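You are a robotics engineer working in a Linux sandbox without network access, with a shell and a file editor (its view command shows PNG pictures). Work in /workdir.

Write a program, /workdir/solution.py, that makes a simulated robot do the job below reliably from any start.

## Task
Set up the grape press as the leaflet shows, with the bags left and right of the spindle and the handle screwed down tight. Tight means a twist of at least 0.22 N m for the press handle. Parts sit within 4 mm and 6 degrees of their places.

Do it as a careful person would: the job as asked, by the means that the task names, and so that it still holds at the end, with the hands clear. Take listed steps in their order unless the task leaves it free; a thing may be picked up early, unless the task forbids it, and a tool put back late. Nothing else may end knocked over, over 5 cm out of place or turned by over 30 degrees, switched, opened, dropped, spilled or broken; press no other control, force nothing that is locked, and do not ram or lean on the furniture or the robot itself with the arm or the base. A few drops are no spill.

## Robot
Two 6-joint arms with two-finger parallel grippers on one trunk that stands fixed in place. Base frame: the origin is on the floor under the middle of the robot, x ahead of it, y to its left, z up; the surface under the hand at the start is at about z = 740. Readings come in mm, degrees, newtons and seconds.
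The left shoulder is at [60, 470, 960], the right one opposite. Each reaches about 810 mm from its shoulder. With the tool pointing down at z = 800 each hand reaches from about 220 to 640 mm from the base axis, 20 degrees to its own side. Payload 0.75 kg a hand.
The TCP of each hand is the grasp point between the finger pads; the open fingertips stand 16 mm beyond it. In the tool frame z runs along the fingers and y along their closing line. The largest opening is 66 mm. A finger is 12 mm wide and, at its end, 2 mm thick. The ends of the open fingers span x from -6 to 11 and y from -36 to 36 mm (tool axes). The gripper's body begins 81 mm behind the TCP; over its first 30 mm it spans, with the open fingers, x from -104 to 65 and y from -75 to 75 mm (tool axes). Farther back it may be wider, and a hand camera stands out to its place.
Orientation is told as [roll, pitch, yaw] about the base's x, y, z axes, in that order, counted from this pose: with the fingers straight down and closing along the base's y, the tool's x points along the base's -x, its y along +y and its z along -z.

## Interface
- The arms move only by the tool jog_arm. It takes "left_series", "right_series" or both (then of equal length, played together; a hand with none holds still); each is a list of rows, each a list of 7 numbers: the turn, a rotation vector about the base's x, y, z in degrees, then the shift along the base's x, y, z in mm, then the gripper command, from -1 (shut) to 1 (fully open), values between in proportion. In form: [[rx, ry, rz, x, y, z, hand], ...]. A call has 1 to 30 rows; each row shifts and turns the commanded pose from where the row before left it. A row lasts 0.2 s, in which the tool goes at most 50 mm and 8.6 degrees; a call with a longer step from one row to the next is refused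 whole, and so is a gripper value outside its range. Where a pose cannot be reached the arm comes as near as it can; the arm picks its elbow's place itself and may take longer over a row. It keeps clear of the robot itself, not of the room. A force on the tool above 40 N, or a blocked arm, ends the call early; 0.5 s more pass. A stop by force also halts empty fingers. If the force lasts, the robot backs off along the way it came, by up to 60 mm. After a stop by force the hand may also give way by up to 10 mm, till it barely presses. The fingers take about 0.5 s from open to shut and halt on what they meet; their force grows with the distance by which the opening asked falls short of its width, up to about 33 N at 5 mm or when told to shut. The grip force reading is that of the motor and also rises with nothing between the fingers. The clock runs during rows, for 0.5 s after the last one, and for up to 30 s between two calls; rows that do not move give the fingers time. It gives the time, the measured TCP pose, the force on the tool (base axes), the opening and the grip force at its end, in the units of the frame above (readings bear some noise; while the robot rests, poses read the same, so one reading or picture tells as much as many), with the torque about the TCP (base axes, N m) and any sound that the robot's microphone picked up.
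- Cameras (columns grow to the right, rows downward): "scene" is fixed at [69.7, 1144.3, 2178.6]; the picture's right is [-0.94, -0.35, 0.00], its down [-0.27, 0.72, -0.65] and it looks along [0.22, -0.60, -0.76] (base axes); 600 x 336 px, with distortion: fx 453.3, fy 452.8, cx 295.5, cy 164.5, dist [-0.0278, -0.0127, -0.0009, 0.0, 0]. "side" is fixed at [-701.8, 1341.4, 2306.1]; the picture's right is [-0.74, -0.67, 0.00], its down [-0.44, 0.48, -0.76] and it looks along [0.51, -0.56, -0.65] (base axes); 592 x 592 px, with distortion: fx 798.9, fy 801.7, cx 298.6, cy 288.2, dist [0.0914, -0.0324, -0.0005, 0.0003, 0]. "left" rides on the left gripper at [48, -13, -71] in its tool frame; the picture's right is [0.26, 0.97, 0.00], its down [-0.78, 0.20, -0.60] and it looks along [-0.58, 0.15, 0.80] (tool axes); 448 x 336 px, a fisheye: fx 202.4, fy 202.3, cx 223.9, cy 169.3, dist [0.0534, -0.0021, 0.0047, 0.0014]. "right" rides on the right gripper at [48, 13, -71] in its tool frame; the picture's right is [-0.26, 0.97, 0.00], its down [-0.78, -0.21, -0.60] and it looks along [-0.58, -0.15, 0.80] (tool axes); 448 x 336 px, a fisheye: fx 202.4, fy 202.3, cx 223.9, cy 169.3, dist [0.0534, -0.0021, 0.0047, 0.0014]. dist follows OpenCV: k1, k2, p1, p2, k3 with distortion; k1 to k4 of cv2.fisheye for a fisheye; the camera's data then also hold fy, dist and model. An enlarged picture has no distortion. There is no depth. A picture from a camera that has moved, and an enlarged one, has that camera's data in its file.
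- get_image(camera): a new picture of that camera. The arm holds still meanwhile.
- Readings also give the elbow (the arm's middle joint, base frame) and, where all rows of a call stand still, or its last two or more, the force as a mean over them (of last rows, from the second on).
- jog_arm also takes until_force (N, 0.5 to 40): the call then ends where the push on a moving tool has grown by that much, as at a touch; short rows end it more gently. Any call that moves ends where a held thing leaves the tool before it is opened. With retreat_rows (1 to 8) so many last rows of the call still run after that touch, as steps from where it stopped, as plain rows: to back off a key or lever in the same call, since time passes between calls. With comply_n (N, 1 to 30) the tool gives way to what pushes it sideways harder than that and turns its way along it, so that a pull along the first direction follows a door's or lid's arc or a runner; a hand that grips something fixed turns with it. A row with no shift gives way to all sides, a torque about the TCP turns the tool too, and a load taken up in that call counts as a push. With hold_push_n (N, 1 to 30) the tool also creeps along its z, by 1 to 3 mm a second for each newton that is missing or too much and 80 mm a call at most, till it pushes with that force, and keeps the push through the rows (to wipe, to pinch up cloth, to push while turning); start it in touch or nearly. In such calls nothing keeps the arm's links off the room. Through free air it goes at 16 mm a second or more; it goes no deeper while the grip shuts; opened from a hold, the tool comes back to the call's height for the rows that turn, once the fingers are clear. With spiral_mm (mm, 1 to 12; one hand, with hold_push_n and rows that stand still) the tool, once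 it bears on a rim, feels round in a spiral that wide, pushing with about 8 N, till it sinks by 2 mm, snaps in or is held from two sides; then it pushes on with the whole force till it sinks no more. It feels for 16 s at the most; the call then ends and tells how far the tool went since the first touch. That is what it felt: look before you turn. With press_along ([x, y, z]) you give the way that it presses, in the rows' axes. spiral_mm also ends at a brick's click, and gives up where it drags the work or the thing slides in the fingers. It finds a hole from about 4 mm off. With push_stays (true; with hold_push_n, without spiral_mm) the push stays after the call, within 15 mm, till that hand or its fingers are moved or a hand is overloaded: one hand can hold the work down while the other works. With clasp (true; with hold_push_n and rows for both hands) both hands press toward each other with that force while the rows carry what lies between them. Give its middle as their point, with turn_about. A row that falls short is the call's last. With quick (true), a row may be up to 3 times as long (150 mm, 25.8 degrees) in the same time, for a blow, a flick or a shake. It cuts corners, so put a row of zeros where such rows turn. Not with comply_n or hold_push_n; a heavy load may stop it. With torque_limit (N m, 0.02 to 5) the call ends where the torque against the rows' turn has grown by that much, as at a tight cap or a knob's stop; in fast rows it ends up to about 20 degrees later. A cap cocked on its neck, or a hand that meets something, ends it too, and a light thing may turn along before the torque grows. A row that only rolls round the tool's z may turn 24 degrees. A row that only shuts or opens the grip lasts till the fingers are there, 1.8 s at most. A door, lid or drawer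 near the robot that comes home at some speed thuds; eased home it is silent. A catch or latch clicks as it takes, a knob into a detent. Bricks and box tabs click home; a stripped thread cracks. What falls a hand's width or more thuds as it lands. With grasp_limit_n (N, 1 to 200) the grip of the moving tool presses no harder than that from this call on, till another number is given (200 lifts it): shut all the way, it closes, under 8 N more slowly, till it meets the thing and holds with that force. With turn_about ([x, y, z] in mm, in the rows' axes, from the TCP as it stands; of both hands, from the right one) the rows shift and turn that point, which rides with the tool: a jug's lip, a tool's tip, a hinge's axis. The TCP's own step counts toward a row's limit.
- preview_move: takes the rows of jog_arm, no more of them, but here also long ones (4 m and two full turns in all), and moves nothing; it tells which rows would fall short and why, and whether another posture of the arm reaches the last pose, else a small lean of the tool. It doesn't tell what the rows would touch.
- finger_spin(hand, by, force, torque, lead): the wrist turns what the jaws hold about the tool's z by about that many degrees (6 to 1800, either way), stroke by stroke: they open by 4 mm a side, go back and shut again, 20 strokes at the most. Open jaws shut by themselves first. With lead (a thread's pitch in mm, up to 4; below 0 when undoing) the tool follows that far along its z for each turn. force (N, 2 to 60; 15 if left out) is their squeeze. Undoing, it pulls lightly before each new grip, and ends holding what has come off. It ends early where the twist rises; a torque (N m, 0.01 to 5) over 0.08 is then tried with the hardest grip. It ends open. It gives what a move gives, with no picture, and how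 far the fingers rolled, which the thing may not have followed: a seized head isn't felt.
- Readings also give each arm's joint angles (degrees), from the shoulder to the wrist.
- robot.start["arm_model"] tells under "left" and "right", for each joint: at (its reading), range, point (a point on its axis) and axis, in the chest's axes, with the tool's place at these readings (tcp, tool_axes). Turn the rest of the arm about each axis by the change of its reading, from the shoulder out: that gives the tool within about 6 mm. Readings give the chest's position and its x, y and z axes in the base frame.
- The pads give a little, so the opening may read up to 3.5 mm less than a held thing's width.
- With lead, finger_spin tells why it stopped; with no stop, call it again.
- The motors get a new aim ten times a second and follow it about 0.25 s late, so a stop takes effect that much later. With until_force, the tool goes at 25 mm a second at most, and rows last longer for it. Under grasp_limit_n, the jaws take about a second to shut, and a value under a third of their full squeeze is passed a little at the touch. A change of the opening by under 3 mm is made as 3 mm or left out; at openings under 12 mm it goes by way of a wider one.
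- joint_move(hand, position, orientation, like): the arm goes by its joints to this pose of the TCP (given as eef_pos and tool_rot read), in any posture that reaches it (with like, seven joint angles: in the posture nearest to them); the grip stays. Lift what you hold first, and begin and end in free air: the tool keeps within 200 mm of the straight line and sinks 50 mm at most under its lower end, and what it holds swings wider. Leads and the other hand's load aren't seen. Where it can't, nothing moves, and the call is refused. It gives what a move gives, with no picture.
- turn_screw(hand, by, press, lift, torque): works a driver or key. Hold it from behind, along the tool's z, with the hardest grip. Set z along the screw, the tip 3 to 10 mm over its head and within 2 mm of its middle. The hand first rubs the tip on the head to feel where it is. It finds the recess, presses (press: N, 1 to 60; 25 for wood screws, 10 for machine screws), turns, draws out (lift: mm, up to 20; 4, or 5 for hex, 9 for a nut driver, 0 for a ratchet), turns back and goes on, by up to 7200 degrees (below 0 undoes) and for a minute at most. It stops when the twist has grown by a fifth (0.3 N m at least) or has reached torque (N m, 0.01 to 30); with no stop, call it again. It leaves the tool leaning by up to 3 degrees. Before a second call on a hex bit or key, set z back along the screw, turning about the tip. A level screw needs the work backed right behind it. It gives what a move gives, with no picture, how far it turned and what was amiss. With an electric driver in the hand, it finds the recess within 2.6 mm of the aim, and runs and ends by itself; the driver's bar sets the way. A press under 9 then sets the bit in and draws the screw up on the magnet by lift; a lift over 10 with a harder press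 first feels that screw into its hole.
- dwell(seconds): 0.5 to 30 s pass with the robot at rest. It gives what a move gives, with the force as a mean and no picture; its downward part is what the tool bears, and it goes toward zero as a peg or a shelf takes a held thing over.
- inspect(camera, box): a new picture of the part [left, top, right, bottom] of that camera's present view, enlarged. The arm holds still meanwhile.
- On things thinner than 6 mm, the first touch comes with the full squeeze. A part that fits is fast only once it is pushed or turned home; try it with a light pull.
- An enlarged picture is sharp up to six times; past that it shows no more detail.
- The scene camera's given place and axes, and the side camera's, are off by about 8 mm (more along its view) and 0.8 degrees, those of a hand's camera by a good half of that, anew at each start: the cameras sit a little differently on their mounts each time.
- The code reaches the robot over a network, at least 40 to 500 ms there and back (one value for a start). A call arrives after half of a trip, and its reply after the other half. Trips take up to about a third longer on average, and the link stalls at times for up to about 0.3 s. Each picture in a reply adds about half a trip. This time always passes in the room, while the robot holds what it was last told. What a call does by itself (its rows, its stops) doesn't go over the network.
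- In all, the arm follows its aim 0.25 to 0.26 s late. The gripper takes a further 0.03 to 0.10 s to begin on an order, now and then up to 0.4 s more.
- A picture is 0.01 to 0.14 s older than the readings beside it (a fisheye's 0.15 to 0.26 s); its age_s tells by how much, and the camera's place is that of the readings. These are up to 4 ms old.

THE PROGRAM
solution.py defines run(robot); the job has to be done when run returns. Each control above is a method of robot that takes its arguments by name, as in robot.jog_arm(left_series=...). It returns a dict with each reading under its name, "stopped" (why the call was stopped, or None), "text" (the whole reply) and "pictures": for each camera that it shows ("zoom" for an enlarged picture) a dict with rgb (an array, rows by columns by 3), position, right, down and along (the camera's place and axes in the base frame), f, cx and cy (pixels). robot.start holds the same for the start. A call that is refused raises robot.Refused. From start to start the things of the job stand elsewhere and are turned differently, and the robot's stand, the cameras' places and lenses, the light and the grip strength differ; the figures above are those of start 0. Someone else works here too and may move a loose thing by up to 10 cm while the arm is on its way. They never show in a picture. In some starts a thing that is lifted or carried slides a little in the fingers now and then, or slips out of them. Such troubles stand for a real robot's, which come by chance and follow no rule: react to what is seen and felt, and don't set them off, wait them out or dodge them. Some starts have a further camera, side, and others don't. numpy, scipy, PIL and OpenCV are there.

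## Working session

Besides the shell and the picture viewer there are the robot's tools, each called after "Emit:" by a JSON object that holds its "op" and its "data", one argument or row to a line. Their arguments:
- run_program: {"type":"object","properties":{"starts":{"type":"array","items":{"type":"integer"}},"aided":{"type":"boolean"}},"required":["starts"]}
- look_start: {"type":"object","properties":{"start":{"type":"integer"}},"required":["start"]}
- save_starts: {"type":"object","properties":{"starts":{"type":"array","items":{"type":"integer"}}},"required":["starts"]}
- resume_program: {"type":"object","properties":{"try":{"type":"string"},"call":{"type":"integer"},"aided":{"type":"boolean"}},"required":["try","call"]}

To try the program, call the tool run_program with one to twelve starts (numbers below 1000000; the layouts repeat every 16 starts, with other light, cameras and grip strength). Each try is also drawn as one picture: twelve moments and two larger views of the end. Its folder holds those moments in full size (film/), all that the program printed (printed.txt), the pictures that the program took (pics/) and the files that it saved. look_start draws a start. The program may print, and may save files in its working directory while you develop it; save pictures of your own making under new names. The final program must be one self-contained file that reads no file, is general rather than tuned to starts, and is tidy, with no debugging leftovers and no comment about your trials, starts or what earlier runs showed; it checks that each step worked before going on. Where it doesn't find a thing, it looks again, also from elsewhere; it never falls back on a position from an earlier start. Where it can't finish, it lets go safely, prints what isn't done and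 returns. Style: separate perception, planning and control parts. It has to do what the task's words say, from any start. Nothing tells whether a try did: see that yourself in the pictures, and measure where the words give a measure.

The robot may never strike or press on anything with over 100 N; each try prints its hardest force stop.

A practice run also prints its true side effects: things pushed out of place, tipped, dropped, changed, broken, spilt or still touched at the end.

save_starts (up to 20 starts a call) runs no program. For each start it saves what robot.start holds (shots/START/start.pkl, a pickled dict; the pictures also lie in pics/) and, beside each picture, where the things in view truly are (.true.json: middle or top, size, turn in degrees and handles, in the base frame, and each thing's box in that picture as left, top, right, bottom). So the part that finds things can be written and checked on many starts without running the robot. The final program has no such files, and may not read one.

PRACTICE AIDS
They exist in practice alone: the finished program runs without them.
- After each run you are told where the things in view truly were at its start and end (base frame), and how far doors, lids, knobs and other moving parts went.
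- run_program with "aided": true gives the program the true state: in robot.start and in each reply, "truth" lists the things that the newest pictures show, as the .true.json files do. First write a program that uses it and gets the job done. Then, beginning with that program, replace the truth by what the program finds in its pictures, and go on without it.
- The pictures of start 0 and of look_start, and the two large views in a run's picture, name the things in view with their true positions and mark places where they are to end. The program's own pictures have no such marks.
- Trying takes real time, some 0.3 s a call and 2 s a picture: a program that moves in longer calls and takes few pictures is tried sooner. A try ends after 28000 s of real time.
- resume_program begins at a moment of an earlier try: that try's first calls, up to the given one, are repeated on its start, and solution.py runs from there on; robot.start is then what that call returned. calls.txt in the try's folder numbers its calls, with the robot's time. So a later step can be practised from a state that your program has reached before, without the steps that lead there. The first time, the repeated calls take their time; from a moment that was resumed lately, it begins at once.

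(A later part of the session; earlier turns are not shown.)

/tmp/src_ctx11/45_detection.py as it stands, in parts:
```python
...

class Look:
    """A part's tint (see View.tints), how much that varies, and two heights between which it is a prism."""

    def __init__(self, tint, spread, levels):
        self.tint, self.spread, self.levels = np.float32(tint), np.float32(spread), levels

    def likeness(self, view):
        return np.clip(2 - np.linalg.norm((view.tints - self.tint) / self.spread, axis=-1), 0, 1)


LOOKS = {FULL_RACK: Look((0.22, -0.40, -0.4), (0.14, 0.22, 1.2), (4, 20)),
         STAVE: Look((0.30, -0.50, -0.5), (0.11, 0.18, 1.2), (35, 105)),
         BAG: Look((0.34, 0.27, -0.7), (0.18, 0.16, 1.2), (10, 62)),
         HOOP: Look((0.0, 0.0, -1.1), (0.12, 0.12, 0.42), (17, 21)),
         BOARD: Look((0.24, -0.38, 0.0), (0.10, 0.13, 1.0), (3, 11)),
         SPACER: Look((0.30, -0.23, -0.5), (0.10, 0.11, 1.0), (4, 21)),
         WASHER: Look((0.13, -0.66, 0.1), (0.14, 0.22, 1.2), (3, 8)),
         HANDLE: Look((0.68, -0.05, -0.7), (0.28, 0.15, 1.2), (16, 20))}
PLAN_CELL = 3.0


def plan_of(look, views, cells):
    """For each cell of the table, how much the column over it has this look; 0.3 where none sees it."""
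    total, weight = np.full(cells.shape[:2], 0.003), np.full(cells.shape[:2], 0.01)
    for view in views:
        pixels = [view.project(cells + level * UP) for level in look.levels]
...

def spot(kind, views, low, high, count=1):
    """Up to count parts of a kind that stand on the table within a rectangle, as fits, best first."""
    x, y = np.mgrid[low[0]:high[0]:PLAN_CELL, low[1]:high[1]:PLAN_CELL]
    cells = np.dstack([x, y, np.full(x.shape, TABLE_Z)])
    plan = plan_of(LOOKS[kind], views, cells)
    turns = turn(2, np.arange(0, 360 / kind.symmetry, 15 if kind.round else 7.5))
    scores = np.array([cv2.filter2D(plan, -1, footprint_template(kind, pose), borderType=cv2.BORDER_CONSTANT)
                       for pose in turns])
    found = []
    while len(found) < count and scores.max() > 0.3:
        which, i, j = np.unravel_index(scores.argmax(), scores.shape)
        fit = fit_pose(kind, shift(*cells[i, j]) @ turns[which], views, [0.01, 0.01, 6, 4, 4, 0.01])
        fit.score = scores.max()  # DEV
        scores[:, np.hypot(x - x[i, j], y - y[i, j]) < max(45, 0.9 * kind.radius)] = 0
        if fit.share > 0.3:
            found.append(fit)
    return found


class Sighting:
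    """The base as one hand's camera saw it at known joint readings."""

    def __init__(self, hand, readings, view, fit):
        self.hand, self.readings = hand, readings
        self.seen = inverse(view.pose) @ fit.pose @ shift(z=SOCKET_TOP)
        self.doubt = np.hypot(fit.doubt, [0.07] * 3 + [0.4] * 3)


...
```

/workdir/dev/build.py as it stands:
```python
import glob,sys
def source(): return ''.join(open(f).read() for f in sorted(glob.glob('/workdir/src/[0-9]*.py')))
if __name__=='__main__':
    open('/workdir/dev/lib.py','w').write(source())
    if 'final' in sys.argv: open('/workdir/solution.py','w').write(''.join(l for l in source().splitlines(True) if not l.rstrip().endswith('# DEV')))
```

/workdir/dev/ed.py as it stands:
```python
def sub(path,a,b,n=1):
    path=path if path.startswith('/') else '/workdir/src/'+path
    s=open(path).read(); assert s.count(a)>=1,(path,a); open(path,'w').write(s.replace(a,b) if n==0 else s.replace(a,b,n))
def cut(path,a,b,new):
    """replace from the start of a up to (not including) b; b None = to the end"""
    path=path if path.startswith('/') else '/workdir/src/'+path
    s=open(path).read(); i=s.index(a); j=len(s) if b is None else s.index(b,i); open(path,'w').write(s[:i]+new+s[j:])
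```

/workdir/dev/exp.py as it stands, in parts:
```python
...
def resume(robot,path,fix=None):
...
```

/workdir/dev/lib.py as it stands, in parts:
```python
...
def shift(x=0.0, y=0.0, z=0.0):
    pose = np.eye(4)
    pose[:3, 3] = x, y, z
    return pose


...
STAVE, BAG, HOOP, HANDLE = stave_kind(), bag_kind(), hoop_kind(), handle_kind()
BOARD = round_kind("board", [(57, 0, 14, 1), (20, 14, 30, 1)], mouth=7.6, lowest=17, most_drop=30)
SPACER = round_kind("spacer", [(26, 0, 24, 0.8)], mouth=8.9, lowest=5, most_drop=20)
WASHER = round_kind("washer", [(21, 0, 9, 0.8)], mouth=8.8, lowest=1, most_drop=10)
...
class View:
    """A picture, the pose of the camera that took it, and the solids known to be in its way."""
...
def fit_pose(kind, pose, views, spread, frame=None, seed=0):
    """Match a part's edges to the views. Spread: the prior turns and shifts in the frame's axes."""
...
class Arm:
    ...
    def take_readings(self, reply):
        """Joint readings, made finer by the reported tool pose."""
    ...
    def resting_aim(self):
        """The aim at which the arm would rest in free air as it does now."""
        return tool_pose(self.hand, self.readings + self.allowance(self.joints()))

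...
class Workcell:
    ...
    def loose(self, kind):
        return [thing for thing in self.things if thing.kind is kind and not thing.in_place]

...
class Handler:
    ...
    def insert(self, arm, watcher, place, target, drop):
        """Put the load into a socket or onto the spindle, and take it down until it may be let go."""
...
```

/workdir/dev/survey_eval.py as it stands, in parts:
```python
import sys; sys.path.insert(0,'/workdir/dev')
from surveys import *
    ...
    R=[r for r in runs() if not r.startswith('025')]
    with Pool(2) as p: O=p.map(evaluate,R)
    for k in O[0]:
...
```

```bash
cd /workdir; cat > /tmp/e.py <<'E'
import sys; sys.path.insert(0,'/workdir/dev')
from ed import *
f='src/45_detection.py'
cut(f,'class Look:','PLAN_CELL = 3.0','''class Look:
    """A part's tint (see View.tints), how much that varies, and two heights between which it is a prism.

    Where a glossy part mirrors the light, its tint goes over to a paler one.
    """

    def __init__(self, tint, spread, levels, gleam=None):
        self.tint, self.spread, self.levels = np.float32(tint), np.float32(spread), levels
        self.gloss = (np.float32(gleam or tint) - self.tint) / self.spread

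    def likeness(self, view):
        offset = (view.tints - self.tint) / self.spread
        offset -= np.clip(offset @ self.gloss / max(self.gloss @ self.gloss, 1e-6), 0, 1)[..., None] * self.gloss
        return np.clip(2 - np.linalg.norm(offset, axis=-1), 0, 1)


LOOKS = {FULL_RACK: Look((0.22, -0.40, -0.4), (0.14, 0.22, 1.2), (4, 20)),
         STAVE: Look((0.30, -0.50, -0.5), (0.11, 0.18, 1.2), (35, 105)),
         BAG: Look((0.34, 0.27, -0.7), (0.18, 0.16, 1.2), (10, 62)),
         HOOP: Look((0.0, 0.0, -1.2), (0.12, 0.12, 0.25), (17, 21), gleam=(-0.02, 0.0, -0.62)),
         BOARD: Look((0.24, -0.38, 0.0), (0.10, 0.13, 1.0), (3, 11)),
         SPACER: Look((0.30, -0.23, -0.5), (0.10, 0.11, 1.0), (4, 21)),
         WASHER: Look((0.16, -0.70, 0.0), (0.10, 0.14, 0.6), (3, 8), gleam=(-0.04, -0.32, 0.35)),
         HANDLE: Look((0.75, -0.05, -0.7), (0.18, 0.15, 0.8), (16, 20), gleam=(0.38, 0.0, -0.3))}
''')
E
cat dev/ed.py; python3 /tmp/e.py; python3 dev/build.py; sed -n 14,50p src/45_detection.py
sed -i 's/r\[2\]<8/r[2]<25/g; s/r\[2\]>=8/r[2]>=25/g' dev/survey_eval.py
export OMP_NUM_THREADS=1 OPENBLAS_NUM_THREADS=1; time python3 dev/survey_eval.py
```

```text
def sub(path,a,b,n=1):
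    path=path if path.startswith('/') else '/workdir/src/'+path
    s=open(path).read(); assert s.count(a)>=1,(path,a); open(path,'w').write(s.replace(a,b) if n==0 else s.replace(a,b,n))
def cut(path,a,b,new):
    """replace from the start of a up to (not including) b; b None = to the end"""
    path=path if path.startswith('/') else '/workdir/src/'+path
    s=open(path).read(); i=s.index(a); j=len(s) if b is None else s.index(b,i); open(path,'w').write(s[:i]+new+s[j:])


class Look:
    """A part's tint (see View.tints), how much that varies, and two heights between which it is a prism."""

    def __init__(self, tint, spread, levels):
        self.tint, self.spread, self.levels = np.float32(tint), np.float32(spread), levels

    def likeness(self, view):
        return np.clip(2 - np.linalg.norm((view.tints - self.tint) / self.spread, axis=-1), 0, 1)


LOOKS = {FULL_RACK: Look((0.22, -0.40, -0.4), (0.14, 0.22, 1.2), (4, 20)),
         STAVE: Look((0.30, -0.50, -0.5), (0.11, 0.18, 1.2), (35, 105)),
         BAG: Look((0.34, 0.27, -0.7), (0.18, 0.16, 1.2), (10, 62)),
         HOOP: Look((0.0, 0.0, -1.1), (0.12, 0.12, 0.42), (17, 21)),
         BOARD: Look((0.24, -0.38, 0.0), (0.10, 0.13, 1.0), (3, 11)),
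         SPACER: Look((0.30, -0.23, -0.5), (0.10, 0.11, 1.0), (4, 21)),
         WASHER: Look((0.13, -0.66, 0.1), (0.14, 0.22, 1.2), (3, 8)),
         HANDLE: Look((0.68, -0.05, -0.7), (0.28, 0.15, 1.2), (16, 20))}
PLAN_CELL = 3.0


def plan_of(look, views, cells):
    """For each cell of the table, how much the column over it has this look; 0.3 where none sees it."""
    total, weight = np.full(cells.shape[:2], 0.003), np.full(cells.shape[:2], 0.01)
    for view in views:
        pixels = [view.project(cells + level * UP) for level in look.levels]
        seen = np.min([sample(view.clear, p) * view.frames(p) for p in pixels], 0) > 0.9
        likeness = look.likeness(view)
        total += seen * np.min([sample(likeness, p) for p in pixels], 0)
        weight += seen
    return (total / weight).astype(np.float32)


def footprint_template(kind, pose):
    """Weights that reward a plan for filling the part's footprint and for leaving its surround empty."""
rack of staves lowest [(0.59, '111'), (0.59, '120'), (0.59, 't40'), (0.61, '104'), (0.61, 't47')] median 0.68 
    shares [(0.54, 't63'), (0.55, 't47'), (0.56, 't36'), (0.58, '116')] maxerr 8.5 
    false 1 [(0.32, 0.37, 't68')]
bag lowest [(0.39, 't62'), (0.4, '110'), (0.4, 't78'), (0.43, 't54'), (0.45, '115')] median 0.52 
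    shares [(0.43, '116'), (0.48, 't62'), (0.49, 't33'), (0.52, '111')] maxerr 12.2 
    false 0 []
hoop lowest [(0.49, 't39'), (0.57, 't99'), (0.58, '121'), (0.58, 't51'), (0.58, 't56')] median 0.61 
    shares [(0.61, 't51'), (0.61, 't63'), (0.61, 't66'), (0.62, '104')] maxerr 11.4 
    false 0 []
board lowest [(0.74, '114'), (0.82, 't40'), (0.83, 't36'), (0.84, 't76'), (0.85, 't46')] median 0.89 
    shares [(0.61, '114'), (0.61, 't51'), (0.63, 't66'), (0.66, '104')] maxerr 10.9 
    false 0 []
spacer lowest [(0.6, '116'), (0.6, 't68'), (0.62, 't35'), (0.64, '111'), (0.64, 't54')] median 0.71 
    shares [(0.55, '116'), (0.55, 't36'), (0.55, 't47'), (0.55, 't63')] maxerr 10.5 
    false 20 [(0.43, 0.53, 't43'), (0.41, 0.64, 't49'), (0.41, 0.44, 't54'), (0.41, 0.42, '115'), (0.4, 0.43, 't41')]
washer lowest [(0, '125'), (0.38, '113'), (0.57, 't49'), (0.59, 't65'), (0.6, '103')] median 0.73 
    shares [(0.52, 't68'), (0.57, '116'), (0.58, 't39'), (0.59, 't36')] maxerr 9.4 
    false 0 []
handle lowest [(0.66, 't71'), (0.67, '119'), (0.67, 't55'), (0.68, '103'), (0.68, 't39')] median 0.78 
    shares [(0.61, 't49'), (0.65, 't39'), (0.68, '121'), (0.7, '113')] maxerr 8.3 
    false 0 []Traceback (most recent call last):
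  File "/tmp/e.py", line 4, in <module>
    cut(f,'class Look:','PLAN_CELL = 3.0','''class Look:
    ~~~^^^^^^^^^^^^^^^^^^^^^^^^^^^^^^^^^^^^^^^^^^^^^^^^^
        """A part's tint (see View.tints), how much that varies, and two heights between which it is a prism.
        ^^^^^^^^^^^^^^^^^^^^^^^^^^^^^^^^^^^^^^^^^^^^^^^^^^^^^^^^^^^^^^^^^^^^^^^^^^^^^^^^^^^^^^^^^^^^^^^^^^^^^
    ...<21 lines>...
             HANDLE: Look((0.75, -0.05, -0.7), (0.18, 0.15, 0.8), (16, 20), gleam=(0.38, 0.0, -0.3))}
             ^^^^^^^^^^^^^^^^^^^^^^^^^^^^^^^^^^^^^^^^^^^^^^^^^^^^^^^^^^^^^^^^^^^^^^^^^^^^^^^^^^^^^^^^
    ''')
    ^^^^
  File "/workdir/dev/ed.py", line 7, in cut
    s=open(path).read(); i=s.index(a); j=len(s) if b is None else s.index(b,i); open(path,'w').write(s[:i]+new+s[j:])
      ~~~~^^^^^^
FileNotFoundError: [Errno 2] No such file or directory: '/workdir/src/src/45_detection.py'

real	4m58.268s
user	9m4.780s
sys	0m2.951s
```

```bash
cd /workdir; sed -i "s#f='src/45_detection.py'#f='45_detection.py'#" /tmp/e.py; python3 /tmp/e.py; python3 dev/build.py; export OMP_NUM_THREADS=1 OPENBLAS_NUM_THREADS=1; time python3 dev/survey_eval.py
```

```text
rack of staves lowest [(0.59, '111'), (0.59, '120'), (0.59, 't40'), (0.61, '104'), (0.61, 't47')] median 0.68 
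    shares [(0.54, 't63'), (0.55, 't47'), (0.56, 't36'), (0.58, '116')] maxerr 8.5 
    false 1 [(0.32, 0.37, 't68')]
bag lowest [(0.39, 't62'), (0.4, '110'), (0.4, 't78'), (0.43, 't54'), (0.45, '115')] median 0.52 
    shares [(0.43, '116'), (0.48, 't62'), (0.49, 't33'), (0.52, '111')] maxerr 12.2 
    false 0 []
hoop lowest [(0.44, '103'), (0.46, '124'), (0.47, 't76'), (0.48, '119'), (0.48, 't47')] median 0.53 
    shares [(0.61, 't51'), (0.61, 't66'), (0.62, '104'), (0.62, '111')] maxerr 11.4 
    false 0 []
board lowest [(0.74, '114'), (0.82, 't40'), (0.83, 't36'), (0.84, 't76'), (0.85, 't46')] median 0.89 
    shares [(0.61, '114'), (0.61, 't51'), (0.63, 't66'), (0.66, '104')] maxerr 10.9 
    false 0 []
spacer lowest [(0.6, '116'), (0.6, 't68'), (0.62, 't35'), (0.64, '111'), (0.64, 't54')] median 0.71 
    shares [(0.55, '116'), (0.55, 't36'), (0.55, 't47'), (0.55, 't63')] maxerr 10.5 
    false 20 [(0.43, 0.53, 't43'), (0.41, 0.64, 't49'), (0.41, 0.44, 't54'), (0.41, 0.42, '115'), (0.4, 0.43, 't41')]
washer lowest [(0.53, '111'), (0.55, 't68'), (0.58, 't54'), (0.61, '101'), (0.61, 't47')] median 0.72 
    shares [(0.52, 't68'), (0.56, '116'), (0.58, 't39'), (0.59, 't36')] maxerr 9.4 
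    false 7 [(0.47, 0.35, 't73'), (0.43, 0.38, 't41'), (0.41, 0.3, 't76'), (0.4, 0.35, '121'), (0.38, 0.32, 't68')]
handle lowest [(0.73, 't39'), (0.74, 't71'), (0.75, '103'), (0.75, '119'), (0.76, 't55')] median 0.82 
    shares [(0.61, 't49'), (0.65, 't39'), (0.68, '121'), (0.69, 't71')] maxerr 8.3 
    false 46 [(0.34, 0.34, '102'), (0.33, 0.46, 't61'), (0.33, 0.4, 't63'), (0.33, 0.34, 't60'), (0.33, 0.33, 't67')]
real	5m21.802s
user	9m53.890s
sys	0m1.663s
```

```bash
cd /workdir; cat > /tmp/e.py <<'E'
import sys; sys.path.insert(0,'/workdir/dev')
from ed import *
f='45_detection.py'
sub(f,"HOOP: Look((0.0, 0.0, -1.2), (0.12, 0.12, 0.25), (17, 21), gleam=(-0.02, 0.0, -0.62)),","HOOP: Look((0.0, 0.0, -1.1), (0.12, 0.12, 0.42), (17, 21)),")
sub(f,"HANDLE: Look((0.75, -0.05, -0.7), (0.18, 0.15, 0.8), (16, 20), gleam=(0.38, 0.0, -0.3))}","HANDLE: Look((0.68, -0.05, -0.7), (0.28, 0.15, 1.2), (16, 20))}")
cut(f,"    found = []\n    while len(found)","class Sighting",'''    found = []
    while len(found) < count + 2 and scores.max() > least_score:
        which, i, j = np.unravel_index(scores.argmax(), scores.shape)
        fit = fit_pose(kind, shift(*cells[i, j]) @ turns[which], views, [0.01, 0.01, 6, 4, 4, 0.01])
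        fit.score = scores.max()  # DEV
        found.append((scores.max() + fit.share, fit))
        scores[:, np.hypot(x - x[i, j], y - y[i, j]) < max(45, 0.9 * kind.radius)] = 0
    return [fit for merit, fit in sorted(found, key=lambda pair: -pair[0]) if merit > 0.7 and fit.share > 0.3][:count]


''')
sub(f,"def spot(kind, views, low, high, count=1):","def spot(kind, views, low, high, count=1, least_score=0.25):")
E
python3 /tmp/e.py; python3 dev/build.py; sed -i 's/^    with Pool(2) as p: O=p.map(evaluate,R)/    with Pool(2) as p: O=p.map(evaluate,R)\n    pickle.dump((R,O),open("\/tmp\/seval.pk","wb"))/' dev/survey_eval.py; export OMP_NUM_THREADS=1 OPENBLAS_NUM_THREADS=1; time python3 dev/survey_eval.py
```

```text
rack of staves lowest [(0.59, '111'), (0.59, '120'), (0.59, 't40'), (0.61, '104'), (0.61, 't47')] median 0.68 
    shares [(0.54, 't63'), (0.55, 't47'), (0.56, 't36'), (0.58, '116')] maxerr 8.5 
    false 0 []
bag lowest [(0.39, 't62'), (0.4, '110'), (0.4, 't78'), (0.43, 't54'), (0.45, '115')] median 0.52 
    shares [(0.43, '116'), (0.48, 't62'), (0.49, 't33'), (0.52, '111')] maxerr 12.2 
    false 0 []
hoop lowest [(0.49, 't39'), (0.57, 't99'), (0.58, '121'), (0.58, 't51'), (0.58, 't56')] median 0.61 
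    shares [(0.61, 't51'), (0.61, 't63'), (0.61, 't66'), (0.62, '104')] maxerr 11.4 
    false 0 []
board lowest [(0.74, '114'), (0.82, 't40'), (0.83, 't36'), (0.84, 't76'), (0.85, 't46')] median 0.89 
    shares [(0.61, '114'), (0.61, 't51'), (0.63, 't66'), (0.66, '104')] maxerr 10.9 
    false 0 []
spacer lowest [(0.6, '116'), (0.6, 't68'), (0.62, 't35'), (0.64, '111'), (0.64, 't54')] median 0.71 
    shares [(0.55, '116'), (0.55, 't36'), (0.55, 't47'), (0.55, 't63')] maxerr 10.5 
    false 28 [(0.43, 0.53, 't43'), (0.41, 0.64, 't49'), (0.41, 0.44, 't54'), (0.41, 0.42, '115'), (0.4, 0.43, 't41')]
washer lowest [(0.53, '111'), (0.55, 't68'), (0.58, 't54'), (0.61, '101'), (0.61, 't47')] median 0.72 
    shares [(0.52, 't68'), (0.56, '116'), (0.58, 't39'), (0.59, 't36')] maxerr 9.4 
    false 7 [(0.47, 0.35, 't73'), (0.43, 0.38, 't41'), (0.41, 0.3, 't76'), (0.4, 0.35, '121'), (0.31, 0.47, 't97')]
handle lowest [(0.66, 't71'), (0.67, '119'), (0.67, 't55'), (0.68, '103'), (0.68, 't39')] median 0.78 
    shares [(0.61, 't49'), (0.65, 't39'), (0.68, '121'), (0.7, '113')] maxerr 8.3 
    false 8 [(0.29, 0.68, 't79'), (0.29, 0.63, '111'), (0.29, 0.52, 't58'), (0.29, 0.51, 't47'), (0.29, 0.5, 't63')]
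real	5m35.672s
user	10m16.514s
sys	0m2.443s
```

```bash
cd /workdir; cat > /tmp/e.py <<'E'
import sys; sys.path.insert(0,'/workdir/dev')
from ed import *
f='45_detection.py'
sub(f,"def spot(kind, views, low, high, count=1, least_score=0.25):","def spot(kind, views, low, high, count=1):")
sub(f,"scores.max() > least_score","scores.max() > 0.3")
sub(f,"if merit > 0.7 and fit.share > 0.3][:count]","if fit.share > 0.3][:count]")
sub(f,"[fit for merit, fit in sorted","[fit for _, fit in sorted")
E
python3 /tmp/e.py; python3 dev/build.py; tail -22 runs/040_start108/log.txt | cut -c1-200; grep -n "SET\|FOUND\|CARRY\|TOWED\|Trouble\|STOPPED" runs/041_start1{14,20,21,22}/log.txt | head -20; sed -n '/checkpoint survey/,/Trouble/p' runs/041_start114/log.txt | cut -c1-200
```

```text
   placed washer share 0.85 n 313 d [ 0.3  0.9 -0.1] [ 0.1  0.1 -0.1] err [ 2.8 -0.6  0.4  0. ] doubt [0.2 0.2 1.2 0.4 0.3 0.5]
   miss 0.9 0.2
The washer sits 0.9 mm and 0.2 degrees from its place.
checkpoint done14 call 1121 time 1425.5
== 15
handle call 1121 right tilt 15 w 34 drop 0 cost 0.3 True
   close handle share 0.81 n 317 d [ 0.  -0.9 -1.6] [-0.  -0.   0.1] err [ 1.8 -0.8 -1.6  0. ] doubt [0.4 0.3 0.1 0.1 0.1 0.4]
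   close handle share 0.78 n 309 d [-0.1  0.  -0.2] [ 0.1 -0.   0. ] err [ 1.7 -0.7 -1.8  0. ] doubt [0.4 0.3 0.1 0.1 0.1 0.3]
   at grasp [ 0.9 -0.6 -0. ]
   shut 32.0 for 34 [ 1.2 -0.2 -0.2]
   STOPPED 1136 stopped in row 5 (right hand): the held thing left the tool; the commanded pose is now the measured one
Trouble: the right arm stopped in row 5 (right hand): the held thing left the tool; the commanded pose is now the measured one.
   regain left 0 astray 2.3
   regain right 0 astray 8.6
   sync left [ 0.1  0.1 -0.1  0.1 -0.3  0. ]
   sync right [ 0.  -0.   0.   0.3  0.2 -1.4]
   again handle share 0.64 n 213 d [ 67.5 -11.2  -0. ] [ -0.    0.  176.1] err None doubt [0.  0.  0.5 0.3 0.3 0. ]
Not done: no hand can bring the handle to its place. Still to do: handle, tightening the handle.
   regain left 0 astray 1.1
   regain right 0 astray 2.8
   sync right [ 0.  -0.   0.  -0.   0.1  0.3]
wall 2090 cpu 96 MB 326 {'jog_arm': (581, 1324), 'joint_move': (5, 4), 'preview_move': (103, 49), 'dwell': (187, 205), 'get_image': (19, 26), 'inspect': (264, 340)}
runs/041_start114/log.txt:10:Trouble the right hand is held up by something
runs/041_start120/log.txt:10:   STOPPED 200 stopped in row 2 (right hand): the force on the tool passed its limit at 40 N (the readings are from after the stop); the commanded pose is now the measured one
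runs/041_start120/log.txt:11:Trouble the right arm stopped in row 2 (right hand): the force on the tool passed its limit at 40 N (the readings are from after the stop); the commanded pose is now the measured one
runs/041_start121/log.txt:10:Trouble the right hand is held up by something
runs/041_start122/log.txt:10:Trouble the right hand is held up by something
checkpoint survey call 183 time 233.2
   close handle share 0.65 n 154 d [ 0.3 -1.  -0.4] [ 0.  -0.  -0.1] err [ 1.6  0.7 -0.4  0. ] doubt [0.4 0.3 0.2 0.3 0.2 0.5]
   close handle share 0.66 n 175 d [-0.4 -0.  -0.1] [-0.1 -0.   0. ] err [ 1.2  0.7 -0.6  0. ] doubt [0.4 0.3 0.2 0.3 0.2 0.4]
   at grasp [-0.   1.1  0.4]
   shut 9.3 for 9 [-0.3  0.9  0.2]
Trouble the right hand is held up by something
```

```bash
cd /workdir; cat /tmp/g.py; for s in 114 121 122 120; do echo == $s; n=$(grep -m1 "checkpoint survey" runs/041_start$s/log.txt | awk '{print $4}'); python3 /tmp/g.py 041_start$s $((n+8)) $((n+24)) | cut -c1-220; done; sed -n 1,14p runs/041_start120/log.txt | cut -c1-200
```

```text
import sys; sys.path.insert(0,'/workdir/dev')
from lib import *; import pickle
np.set_printoptions(suppress=True,linewidth=220)
G=pickle.load(open(f'/workdir/runs/{sys.argv[1]}/glides.pk','rb'))
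for g in G:
    if int(sys.argv[2])<=g['n']<=int(sys.argv[3]): print(g['n'],g['hand'][0],int(g['fine']),'want',g['want'].round(1),'got-want',(g['got']-g['want']).round(1)[1:3],'aim-read',(g['aim']-g['readings']).round(1)[1:3],'read',g['readings'].round(1)[1:3],'miss',g['miss'].round(1),'F',np.round(g['force']))
== 114
192 r 0 want [ 56.4  26.4 116.1 -24.8  32.  -10.8] got-want [0.3 0.1] aim-read [-0.4 -0.3] read [ 26.2 116.7] miss [-1.6 -1.2 -2.6] F [-2. -2.  3.]
193 r 1 want [ 56.6  26.7 115.5 -24.6  33.1 -10.9] got-want [ 0.1 -0.4] aim-read [-0.5 -0.6] read [ 26.3 115.6] miss [2.3 0.8 0.6] F [-3. -5.  3.]
194 r 0 want [ 56.4  26.4 116.1 -24.8  32.  -10.8] got-want [ 0.2 -0.3] aim-read [-1.8  0.1] read [ 26.1 116.3] miss [ 0.5  1.6 -0.7] F [ 5.  7. -5.]
195 r 1 want [ 56.6  26.7 115.6 -24.7  32.9 -10.8] got-want [-0.   0.2] aim-read [-1.8 -0.3] read [ 26.1 116.3] miss [-0.1 -1.9 -0.7] F [ 3.  2. -6.]
196 r 0 want [ 56.4  27.3 116.1 -25.5  31.2 -10. ] got-want [-0.1 -0.2] aim-read [-0.3  0.1] read [ 26.8 116.4] miss [0.3 2.  1.1] F [1. 1. 4.]
197 r 1 want [ 56.4  27.3 116.3 -25.5  30.9 -10. ] got-want [ 0.1 -0.3] aim-read [-0.4  0.2] read [ 26.8 116.4] miss [0.1 1.3 0.5] F [1. 1. 3.]
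198 r 1 want [ 56.4  27.3 116.2 -25.5  31.1 -10. ] got-want [-0.  -0.1] aim-read [-0.4  0.2] read [ 26.8 116.5] miss [-0.   1.1  0.4] F [0. 2. 2.]
203 r 0 want [ 48.1  58.8  51.7  11.6  79.5 137.2] got-want [-0.5  1.1] aim-read [-0.1 -1.8] read [57.8 53.2] miss [-22.8   6.6   2.3] F [-21. -17.  11.]
204 r 1 want [ 48.1  58.2  52.7  11.6  78.6 137.1] got-want [-0.1  0.3] aim-read [-0.  -1.2] read [57.7 53.4] miss [-22.8   7.    2.1] F [-21. -15.  17.]
205 r 1 want [ 50.3  58.1  52.8  12.1  80.7 138.9] got-want [-0.1  0.7] aim-read [ 0.1 -1.7] read [57.6 53.9] miss [-0.5 -1.3 -2.4] F [1. 1. 3.]
== 121
195 r 0 want [ 57.3  27.2 114.9 -22.6  29.8 -22.1] got-want [ 0.2 -0. ] aim-read [-0.2 -0. ] read [ 27.4 114.7] miss [-1.2  1.4 -0.9] F [0. 2. 4.]
196 r 1 want [ 57.4  27.3 114.5 -22.5  30.4 -22.2] got-want [ 0.1 -0.1] aim-read [-0.3 -0.7] read [ 27.5 114.3] miss [ 0.2 -1.  -0.7] F [-4. -6.  3.]
197 r 0 want [ 57.3  28.1 114.9 -23.3  29.  -21.4] got-want [0.  0.3] aim-read [-0.2 -0.3] read [ 28.2 115. ] miss [-0.2 -0.5 -1. ] F [0. 2. 4.]
202 r 0 want [ 44.   46.2  77.5   9.2  69.1 120.7] got-want [ 0.4 -0. ] aim-read [-0.7 -0.2] read [46.6 77.3] miss [-9.9 13.6 -4.6] F [ 7. 13.  3.]
203 r 1 want [ 44.   46.6  76.8   9.1  69.9 120.8] got-want [-0.2  0.8] aim-read [-0.5 -1.7] read [46.4 77.4] miss [-12.4  11.1  -2. ] F [-8. -0. -2.]
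204 r 1 want [ 44.   46.4  77.1   9.1  69.5 120.7] got-want [0.  0.4] aim-read [-0.6 -1.5] read [46.5 77.4] miss [-12.6  11.3  -2.1] F [-11.  -1.   0.]
205 r 1 want [ 44.   46.4  77.1   9.1  69.5 120.7] got-want [-0.   0.2] aim-read [-0.6 -1.5] read [46.5 77.2] miss [-12.3  10.4  -0.8] F [-14.  -1.  -1.]
206 r 1 want [ 44.   46.4  77.1   9.1  69.5 120.7] got-want [ 0.2 -0.1] aim-read [-0.7 -1.3] read [46.6 76.9] miss [-12.5  10.2  -0.6] F [-11.   4.  -1.]
207 r 1 want [ 44.   46.6  76.8   9.1  69.8 120.8] got-want [0.  0.2] aim-read [-0.7 -1.5] read [46.6 76.9] miss [-12.5  10.3  -0.5] F [-16.  -2.  -0.]
208 r 1 want [ 44.   46.6  76.8   9.1  69.8 120.8] got-want [0.1 0. ] aim-read [-0.8 -1.4] read [46.7 76.7] miss [-12.1  10.2  -0.4] F [-16.  -1.  -1.]
209 r 1 want [ 44.   46.7  76.7   9.1  70.  120.8] got-want [ 0.1 -0.2] aim-read [-0.9 -1.2] read [46.8 76.4] miss [-10.1  10.5  -0. ] F [-17.  -2.  -1.]
210 r 1 want [ 44.   46.8  76.5   9.1  70.2 120.9] got-want [ 0.  -0.1] aim-read [-0.9 -1.2] read [46.8 76.3] miss [-9.7 10.2  0.1] F [-11.   2.  -0.]
== 122
192 r 0 want [ 66.   38.9  91.3 -18.4  53.6  20.2] got-want [-0.2 -0. ] aim-read [-0.1 -0. ] read [38.9 91.4] miss [-0.4  1.2  1.2] F [-0.  2.  3.]
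193 r 1 want [ 65.9  38.8  91.6 -18.5  53.1  20.2] got-want [ 0.2 -0.3] aim-read [-0.3  0.3] read [39.1 91.4] miss [-0.4  1.  -0.4] F [-0.  2.  4.]
194 r 0 want [ 66.   39.7  91.3 -18.6  52.9  20.5] got-want [-0.1  0.3] aim-read [-0.1 -0.2] read [39.7 91.7] miss [-0.2 -0.1 -0.2] F [0. 1. 3.]
199 r 0 want [ 49.3  63.7  42.   15.3  77.2 167.9] got-want [-0.4  1.3] aim-read [-1.6 -1.5] read [63.5 43.5] miss [-18.4  10.6  -2.9] F [ 9. 19. -6.]
200 r 1 want [ 49.3  63.3  42.7  15.3  76.6 167.8] got-want [-0.3  1.2] aim-read [-1.3 -2.3] read [63.2 44.1] miss [-18.2  10.8  -2.9] F [-4.  3. -6.]
201 r 1 want [ 49.3  63.   43.3  15.4  76.2 167.8] got-want [-0.   0.6] aim-read [-1.3 -2. ] read [63.2 44. ] miss [-18.   10.9  -2.6] F [-4.  5. -5.]
202 r 1 want [ 49.3  63.   43.3  15.4  76.1 167.7] got-want [-0.   0.5] aim-read [-1.3 -2.1] read [63.1 44. ] miss [-17.7  10.9  -2.1] F [-2.  9. -5.]
203 r 1 want [ 49.3  62.9  43.4  15.4  76.1 167.7] got-want [-0.1  0.5] aim-read [-1.2 -2.2] read [63.1 44.1] miss [-17.7  11.   -2. ] F [ 0. 13. -6.]
204 r 1 want [ 49.3  62.9  43.5  15.4  76.  167.7] got-want [0.  0.4] aim-read [-1.2 -2.2] read [63.1 44.1] miss [-17.7  11.1  -1.8] F [-10.  -1.  -4.]
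205 r 1 want [ 49.3  62.9  43.5  15.4  76.  167.7] got-want [-0.   0.5] aim-read [-1.2 -2.4] read [63.  44.1] miss [-17.5  10.9  -1.8] F [ 1. 14. -6.]
206 r 1 want [ 49.3  62.8  43.6  15.4  75.9 167.7] got-want [0.  0.4] aim-read [-1.2 -2.4] read [63.  44.1] miss [-17.4  10.7  -1.6] F [-11.  -1.  -5.]
207 r 1 want [ 49.3  62.8  43.6  15.4  75.9 167.7] got-want [0.  0.2] aim-read [-1.2 -2.3] read [63.  43.9] miss [-17.   10.8  -1. ] F [-11.  -0.  -4.]
== 120
193 r 0 want [ 59.1  34.3 100.7 -18.7  36.3 151.9] got-want [ 0.1 -0.2] aim-read [-0.4  0.1] read [ 34.  101.2] miss [ 0.4 -0.3 -0.5] F [0. 2. 4.]
194 r 0 want [ 59.1  35.1 100.7 -19.1  35.5 152.3] got-want [-0.   0.3] aim-read [-0.3 -0.3] read [ 34.7 101.7] miss [-0.3 -0.3 -1.2] F [1. 1. 4.]
199 r 0 want [ 45.2  51.5  66.7   8.5  74.5 -59. ] got-want [-0.1 -0.1] aim-read [-0.4 -0.8] read [51.1 67.3] miss [-4.4 -3.8  3.6] F [-22. -23.  14.]
   regain left 0 astray 0.1
   sync left [ 0.3 -0.3 -0.   0.7  0.2  3.3]
   regain right 0 astray 0.4
   sync right [ 0.1 -0.   0.  -0.   0.3  1.1]
checkpoint survey call 183 time 276.5
   close handle share 0.80 n 263 d [ 0.6 -0.7 -2.3] [0.1 0.1 0.5] err [ 6.5  0.1 -2.3  0. ] doubt [0.4 0.3 0.1 0.1 0.1 0.3]
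   close handle share 0.81 n 280 d [-0.  -0.1  0. ] [-0.1  0.   0.1] err [ 6.5  0.1 -2.2  0. ] doubt [0.4 0.3 0.1 0.1 0.1 0.3]
   at grasp [-0.3 -0.3 -1.2]
   shut 9.4 for 9 [-0.2 -0.8 -1.7]
   STOPPED 200 stopped in row 2 (right hand): the force on the tool passed its limit at 40 N (the readings are from after the stop); the commanded pose is now the measured one
Trouble the right arm stopped in row 2 (right hand): the force on the tool passed its limit at 40 N (the readings are from after the stop); the commanded pose is now the measured one
   regain left 0 astray 2.5
   regain right 30 astray 8.1
   sync right [-0.4  0.3  0.2 -1.8 -2.2 -3.7]
```

```bash
cd /workdir; tail -22 runs/040_start108/calls.txt | cut -c1-130; cat > solution.py <<'E'
import sys; sys.path.insert(0,'/workdir/dev')
from exp import *
def run(robot):
    def patch(a):
        for arm in a.cell.arms.values():
            arm.robot.n=1146; arm.take_readings(robot.start); arm.aim=arm.resting_aim(); arm.synchronised=False; arm.trim[:]=0
            arm.grip=2*arm.opening/66-1
        a.cell.loose(HANDLE)[0].lost=True
    resume(robot,'040_start108/done14',patch)
E
```

```text
1138 1448.2 s jog_arm
1139 1449.7 s dwell
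1140 1451.1 s jog_arm
1141 1451.9 s jog_arm
1142 1452.9 s jog_arm
1143 1453.7 s joint_move
1144 1453.8 s preview_move
1145 1459.7 s jog_arm
1146 1460.9 s jog_arm
1147 1461.7 s joint_move
1148 1461.8 s preview_move
1149 1463.3 s jog_arm
1150 1464.4 s dwell
1151 1464.4 s get_image
1152 1466.6 s dwell
1153 1467.4 s jog_arm
1154 1468.9 s dwell
1155 1469.7 s jog_arm
1156 1470.7 s jog_arm
1157 1471.5 s joint_move
1158 1471.6 s preview_move
1159 1476.0 s jog_arm
```

```bash
cd /workdir; sed -i 's/arm.robot.n=1146/arm.robot.n=1151/' solution.py
```

```text
(no output)
```

Emit:
{"op": "resume_program", "data": {
  "try": "040_start108",
  "call": 1151,
  "aided": true
}}

```text
start 108: the program ran to its end; ended at 3982 s after 2621 calls; force stops 1, the hardest at 40 N; side effects: none; picture: runs/042_start108/film.png
truly, at the start (base frame, mm): oak stave middle [353.0, 163.0, 803.0], turned -93.0 degrees; oak stave middle [350.0, 119.0, 803.0], turned -93.0 degrees; oak stave middle [348.0, 75.0, 803.0], turned -93.0 degrees; oak stave middle [345.0, 31.0, 803.0], turned -93.0 degrees; oak stave middle [432.0, 159.0, 803.0], turned -93.0 degrees; oak stave middle [430.0, 115.0, 803.0], turned -93.0 degrees; oak stave middle [428.0, 71.0, 803.0], turned -93.0 degrees; oak stave middle [425.0, 27.0, 803.0], turned -93.0 degrees; iron hoop middle [574.0, -584.0, 751.0], turned -22.0 degrees; grape bag middle [443.0, -300.0, 775.0], turned -85.0 degrees; grape bag middle [528.0, -400.0, 775.0], turned 79.0 degrees; pressing board middle [370.0, -534.0, 755.0], turned -161.0 degrees; spacer block middle [642.0, 243.0, 752.0], turned 17.0 degrees; spacer block middle [560.0, 205.0, 752.0], turned 50.0 degrees; thrust washer middle [592.0, 92.0, 744.0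], turned -56.0 degrees; press handle middle [320.0, -175.0, 753.0], turned 83.0 degrees
truly, at the end (base frame, mm): oak stave middle [443.0, -144.0, 837.0], turned 177.0 degrees; oak stave middle [507.0, -213.0, 837.0], turned -92.0 degrees; oak stave middle [558.0, -102.0, 838.0], turned -137.0 degrees; oak stave middle [575.0, -148.0, 838.0], turned -2.0 degrees; oak stave middle [463.0, -100.0, 839.0], turned -47.0 degrees; oak stave middle [461.0, -191.0, 837.0], turned -137.0 degrees; oak stave middle [513.0, -81.0, 838.0], turned -92.0 degrees; oak stave middle [552.0, -197.0, 839.0], turned -48.0 degrees; iron hoop middle [524.0, -133.0, 880.0], turned 95.0 degrees; grape bag middle [512.0, -116.0, 815.0], turned 86.0 degrees; grape bag middle [509.0, -177.0, 815.0], turned -92.0 degrees; pressing board middle [511.0, -146.0, 865.0], turned 58.0 degrees; spacer block middle [511.0, -146.0, 916.0], turned 25.0 degrees; spacer block middle [511.0, -146.0, 892.0], turned 97.0 degrees; thrust washer middle [511.0, -146.0, 932.0], turned -47.0 degrees; press handle middle [349.0, -55.0, 753.0], turned 2.0 degrees
   placed handle share 0.61 n 226 d [1.4 1.2 4.6] [ 0.1 -0.2  1.3] err [  3.4  -3.9   4.6 180. ] doubt [0.3 0.2 0.1 1.  0.7 0.6]
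wall 6079 cpu 202 MB 199 {'jog_arm': (1225, 2753), 'joint_move': (22, 21), 'preview_move': (141, 86), 'dwell': (465, 509), 'get_image': (1, 1), 'inspect': (767,
```

```bash
cd /workdir; grep -v "^      far\|   down\|sync\|regain" runs/042_start108/log.txt | cut -c1-170 | head -90; grep -c Trouble runs/042_start108/log.txt;  grep "Trouble\|Not done\|STOPPED" runs/042_start108/log.txt | cut -c1-150 | uniq -c
```

```text
== 15
   again handle share 0.65 n 217 d [ 70.6 -11.1   0. ] [-0.  -0.  -3.8] err None doubt [0.  0.  0.5 0.3 0.3 0. ]
tow call 1157 right w 9 cost 0.6 [-68.  18.]
   close handle share 0.66 n 168 d [-2.4  0.9  1.6] [0.  0.  5.9] err [  1.   -1.2   1.6 180. ] doubt [0.4 0.4 0.3 0.1 0.1 0.6]
   close handle share 0.65 n 168 d [0.1 0.2 0.6] [0.1 0.  0.2] err [  1.1  -1.    2.2 180. ] doubt [0.4 0.4 0.3 0.1 0.1 0.5]
   at grasp [-0.2 -0.7 -0.8]
   shut 9.2 for 9 [-0.5 -0.8 -1.3]
   STOPPED 1172 stopped in row 30 (right hand): the force on the tool passed its limit at 40 N (the readings are from after the stop); the commanded pose is now the measu
Trouble: the right arm stopped in row 30 (right hand): the force on the tool passed its limit at 40 N (the readings are from after the stop); the commanded pose is now th
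   anchor right share 0.00 n 0 d [0. 0. 0.] [0. 0. 0.] err None doubt [inf inf inf inf inf inf]
   anchor left share 0.80 n 91 d [-1.2  2.5 -0.1] [ 0.1  0.1 -0. ] err None doubt [0.1 0.1 0.1 0.3 0.5 0.6]
   held handle share 0.60 n 346 d [-0.6 -1.9  2.8] [-3.1  0.3  0.4] err [  3.   -2.5   4.2 177. ] doubt [0.3 0.2 0.2 0.5 0.8 0.7]
   anchor right share 0.00 n 0 d [0. 0. 0.] [0. 0. 0.] err None doubt [inf inf inf inf inf inf]
   anchor left share 0.77 n 83 d [-1.1  2.4 -0. ] [0.1 0.1 0. ] err None doubt [0.1 0.1 0.1 0.3 0.5 0.7]
   held handle share 0.60 n 350 d [-0.2 -0.3  0.3] [-0.1  0.   0.4] err [  2.9  -2.7   3.8 180. ] doubt [0.3 0.2 0.2 0.4 0.6 0.6]
   peck IN  [ 0.  -0.7  4.3] [ 0.2 -0.3 -0.2] [-0.7  0.4 -3.1] [-0.4  0.9 -4.1] [ -0.5   1.2 -10.1]
   let go at [-0.2  1.4 -1.6]
   anchor right share 0.00 n 0 d [0. 0. 0.] [0. 0. 0.] err None doubt [inf inf inf inf inf inf]
   anchor left share 0.81 n 68 d [-1.5  2.4 -0. ] [ 0.1  0.1 -0. ] err None doubt [0.1 0.1 0.1 0.6 0.5 0.9]
   placed handle share 0.49 n 324 d [ 0.7  1.8 -9.5] [ 0.5 -0.1  0.4] err [  3.1  -1.7   7.  180. ] doubt [0.4 0.2 0.1 0.7 0.8 0.9]
   miss 9.7 0.7
handle call 1215 right tilt 15 w 34 drop 0 cost 0.4 True
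   close handle share 0.58 n 211 d [-0.8  0.6 -2.1] [ 0.   0.2 -2.6] err [  2.3  -1.1   4.9 180. ] doubt [0.4 0.3 0.1 0.3 0.1 0.4]
   close handle share 0.65 n 228 d [ 1.7 -0.3 -2.3] [-0.1 -0.3 -0.3] err [  4.   -1.4   2.6 180. ] doubt [0.6 0.4 0.1 0.1 0.1 0.2]
   at grasp [-0.4  0.8 -1.4]
   shut 32.2 for 34 [ 0.   1.  -1.3]
   anchor right share 0.77 n 10 d [-0.9  0.4  0.2] [ 0.  0. -0.] err None doubt [0.1 0.1 0.1 0.8 0.6 1.1]
   anchor left share 0.63 n 114 d [0.5 2.3 1. ] [ 0.  0. -0.] err None doubt [0.1 0.1 0.1 0.3 0.4 0.5]
   held handle share 0.46 n 257 d [-1.5 -1.6  1.8] [ 0.5 -0.2 -0.7] err [  2.   -2.6   3.1 179. ] doubt [0.5 0.2 0.2 0.5 0.8 0.6]
   anchor right share 0.00 n 0 d [0. 0. 0.] [0. 0. 0.] err None doubt [inf inf inf inf inf inf]
   anchor left share 0.66 n 115 d [0.7 2.1 1.2] [0. 0. 0.] err None doubt [0.1 0.1 0.1 0.3 0.4 0.4]
   held handle share 0.48 n 268 d [-0.4 -0.1  0.1] [-0.  -0.2 -0.1] err [  2.1  -1.7   4.3 179. ] doubt [0.5 0.2 0.2 0.5 0.8 0.6]
   peck IN  [-0.2 -0.5  2.8] [ 1.3  0.2 -0.5] [ 0.7  0.  -2. ] [-1.   1.9 -6.9]
   let go at [-0.4  1.7  1.5]
   anchor right share 0.00 n 0 d [0. 0. 0.] [0. 0. 0.] err None doubt [inf inf inf inf inf inf]
   anchor left share 0.72 n 107 d [0.5 1.9 1.5] [ 0.  0. -0.] err None doubt [0.1 0.1 0.1 0.4 0.4 0.5]
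   placed handle share 0.53 n 356 d [ -1.1   1.5 -11.7] [-0.1  0.8 -0.3] err [  1.6  -1.9   4.8 180. ] doubt [0.4 0.2 0.1 0.6 0.9 0.7]
   miss 11.8 0.9
handle call 1268 right tilt 15 w 34 drop 0 cost 0.4 True
   close handle share 0.60 n 212 d [ 1.8  1.  -1.2] [ 0.  0. -0.] err [  3.4  -0.9   3.6 180. ] doubt [0.4 0.3 0.1 0.2 0.1 0.3]
   close handle share 0.62 n 218 d [ 0.2 -0.1 -0.3] [ 0.1 -0.1 -0.4] err [  3.5  -1.1   3.3 180. ] doubt [0.4 0.3 0.1 0.2 0.1 0.2]
   at grasp [0.  0.5 0. ]
   shut 32.2 for 34 [ 0.3  1.4 -0.1]
   anchor right share 0.00 n 0 d [0. 0. 0.] [0. 0. 0.] err None doubt [inf inf inf inf inf inf]
   anchor left share 0.68 n 124 d [0.9 2.  0.9] [ 0. -0. -0.] err None doubt [0.1 0.1 0.1 0.3 0.4 0.5]
   held handle share 0.46 n 267 d [-0.1 -0.9  1.1] [ 1.9 -2.2  0.1] err [  1.7  -2.3   3.9 180. ] doubt [0.6 0.2 0.2 0.5 0.8 0.6]
   anchor right share 0.00 n 0 d [0. 0. 0.] [0. 0. 0.] err None doubt [inf inf inf inf inf inf]
   anchor left share 0.70 n 112 d [0.7 2.1 1.3] [0.1 0.  0. ] err None doubt [0.1 0.1 0.1 0.4 0.4 0.4]
   held handle share 0.52 n 301 d [ 0.3  0.1 -0.8] [-0.6  0.5 -0.2] err [  2.1  -2.1   3.6 177. ] doubt [0.6 0.2 0.2 0.5 0.8 0.6]
   peck IN  [1.8 0.9 7.1] [-0.2 -0.4 -1. ] [-0.8 -0.5 -2.5] [-0.9  0.5 -3.9] [-0.4  1.3 -7.3]
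   let go at [-0.5  1.4  3.1]
   anchor right share 0.88 n 29 d [ 0.4  3.8 -0.5] [ 0.2 -0.  -0. ] err None doubt [0.1 0.1 0.1 0.5 0.5 0.8]
   anchor left share 0.71 n 107 d [0.6 2.1 1.4] [0.1 0.  0. ] err None doubt [0.1 0.1 0.1 0.4 0.4 0.4]
   placed handle share 0.56 n 388 d [  0.2  -0.3 -12.1] [ 0.   0.1 -0.8] err [  2.7  -4.8   4.4 180. ] doubt [0.3 0.2 0.1 0.5 0.7 0.6]
handle call 1316 right tilt 15 w 34 drop 0 cost 0.3 True
   close handle share 0.62 n 220 d [ 0.7  3.1 -0.9] [0.  0.  0.1] err [  3.4  -1.7   3.4 180. ] doubt [0.4 0.3 0.1 0.2 0.1 0.3]
   close handle share 0.65 n 227 d [ 0.2  0.3 -0.4] [ 0.   0.1 -0.5] err [  3.6  -1.4   3.  180. ] doubt [0.4 0.3 0.1 0.2 0.1 0.2]
   at grasp [-0.8  0.2 -2.5]
   shut 32.2 for 34 [-0.8  0.5 -1.8]
   anchor right share 0.00 n 0 d [0. 0. 0.] [0. 0. 0.] err None doubt [inf inf inf inf inf inf]
   anchor left share 0.70 n 129 d [1.  2.1 1.1] [ 0.1 -0.  -0. ] err None doubt [0.1 0.1 0.1 0.3 0.4 0.5]
   held handle share 0.44 n 249 d [-1.1 -0.7  1.5] [ 2.  -1.8 -1. ] err [  2.   -1.8   4.  180. ] doubt [0.7 0.2 0.2 0.5 0.8 0.6]
   anchor right share 0.00 n 0 d [0. 0. 0.] [0. 0. 0.] err None doubt [inf inf inf inf inf inf]
   anchor left share 0.72 n 116 d [0.8 2.2 1.3] [0.1 0.  0. ] err None doubt [0.1 0.1 0.1 0.4 0.4 0.4]
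   held handle share 0.45 n 250 d [ 0.3 -0.  -0.2] [-0.4  0.4 -0.2] err [  2.4  -2.1   4.4 178. ] doubt [0.5 0.2 0.2 0.5 0.6 0.5]
   peck IN  [-0.8  0.1  5.4] [ 0.5 -0.  -1.9] [ 0.5  0.7 -3. ] [-0.4  1.6 -4.4] [-0.3  1.9 -7.7]
   let go at [-0.2  2.   1.8]
   anchor right share 0.33 n 5 d [-0.2  0.2  0. ] [ 0.  0. -0.] err None doubt [0.1 0.1 0.1 0.5 1.2 1.1]
   anchor left share 0.69 n 103 d [1.  2.4 1.3] [ 0.1 -0.   0. ] err None doubt [0.1 0.1 0.1 0.4 0.4 0.4]
   placed handle share 0.55 n 371 d [ -0.4   1.8 -12. ] [ 0.4 -0.2  0.1] err [  2.1  -1.7   4.5 180. ] doubt [0.3 0.2 0.1 0.6 0.8 0.7]
handle call 1362 right tilt 15 w 34 drop 0 cost 0.4 True
   close handle share 0.62 n 221 d [ 1.4  1.3 -1.2] [-0.   0.1 -0.2] err [  3.5  -0.4   3.3 180. ] doubt [0.4 0.3 0.1 0.2 0.1 0.3]
   close handle share 0.65 n 230 d [ 0.1 -0.  -0.3] [ 0.   0.1 -0.2] err [  3.6  -0.5   3.  180. ] doubt [0.4 0.3 0.1 0.2 0.1 0.2]
   at grasp [ 0.8  0.3 -0. ]
   shut 32.2 for 34 [ 1.2  0.5 -0.1]
   anchor right share 0.00 n 0 d [0. 0. 0.] [0. 0. 0.] err None doubt [inf inf inf inf inf inf]
   anchor left share 0.68 n 120 d [1.1 2.4 1.1] [0.1 0.  0. ] err None doubt [0.1 0.1 0.1 0.3 0.4 0.4]
   held handle share 0.47 n 271 d [-0.6 -1.3  1.2] [ 0.6 -0.6 -1.1] err [  2.4  -2.1   3.7 179. ] doubt [0.5 0.2 0.2 0.5 0.8 0.6]
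   anchor right share 0.00 n 0 d [0. 0. 0.] [0. 0. 0.] err None doubt [inf inf inf inf inf inf]
   anchor left share 0.75 n 127 d [1.3 2.3 1. ] [ 0.1 -0.  -0. ] err None doubt [0.1 0.1 0.1 0.3 0.4 0.5]
   held handle share 0.47 n 265 d [-0.1 -0.1  0.3] [-0.   0.   0.1] err [  2.8  -2.8   3.9 179. ] doubt [0.4 0.2 0.2 0.5 0.7 0.6]
   peck IN  [0.3 0.4 5.5] [-0.1  0.2 -0.9] [-0.5  0.5 -4.3] [ -0.7   1.1 -16.8]
   let go at [-0.8  1.2  2.3]
   anchor right share 0.00 n 0 d [0. 0. 0.] [0. 0. 0.] err None doubt [inf inf inf inf inf inf]
   anchor left share 0.68 n 107 d [1.  2.5 1.3] [ 0.1 -0.  -0. ] err None doubt [0.1 0.1 0.1 0.4 0.4 0.4]
   placed handle share 0.54 n 364 d [ -1.3   1.9 -11.3] [-0.   1.   0.1] err [  1.4  -2.5   5.1 180. ] doubt [0.4 0.2 0.1 0.6 0.8 0.6]
   miss 11.6 1.0
handle call 1406 right tilt 15 w 34 drop 0 cost 0.5 True
   close handle share 0.58 n 208 d [ 1.3  1.3 -1.2] [ 0.   0.  -0.1] err [  2.7  -1.3   4.  180. ] doubt [0.4 0.3 0.1 0.2 0.1 0.4]
   close handle share 0.64 n 228 d [ 0.9  0.3 -1.1] [ 0.4 -0.6 -0.3] err [  3.5  -1.    2.8 180. ] doubt [0.6 0.4 0.1 0.2 0.1 0.2]
12
      1    STOPPED 1172 stopped in row 30 (right hand): the force on the tool passed its limit at 40 N (the readings are from after the stop); the commanded p
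      1 Trouble: the right arm stopped in row 30 (right hand): the force on the tool passed its limit at 40 N (the readings are from after the stop); the comm
      1 Trouble: the handle does not sit well.
      1 Trouble: the handle has slid in the fingers.
      4 Trouble: the handle does not sit well.
      1 Trouble: the handle is not seen in the hand.
      1 Trouble: the handle does not sit well.
      3 Trouble: the handle is not seen in the hand.
      1 Not done the handle is not seen in the hand
```

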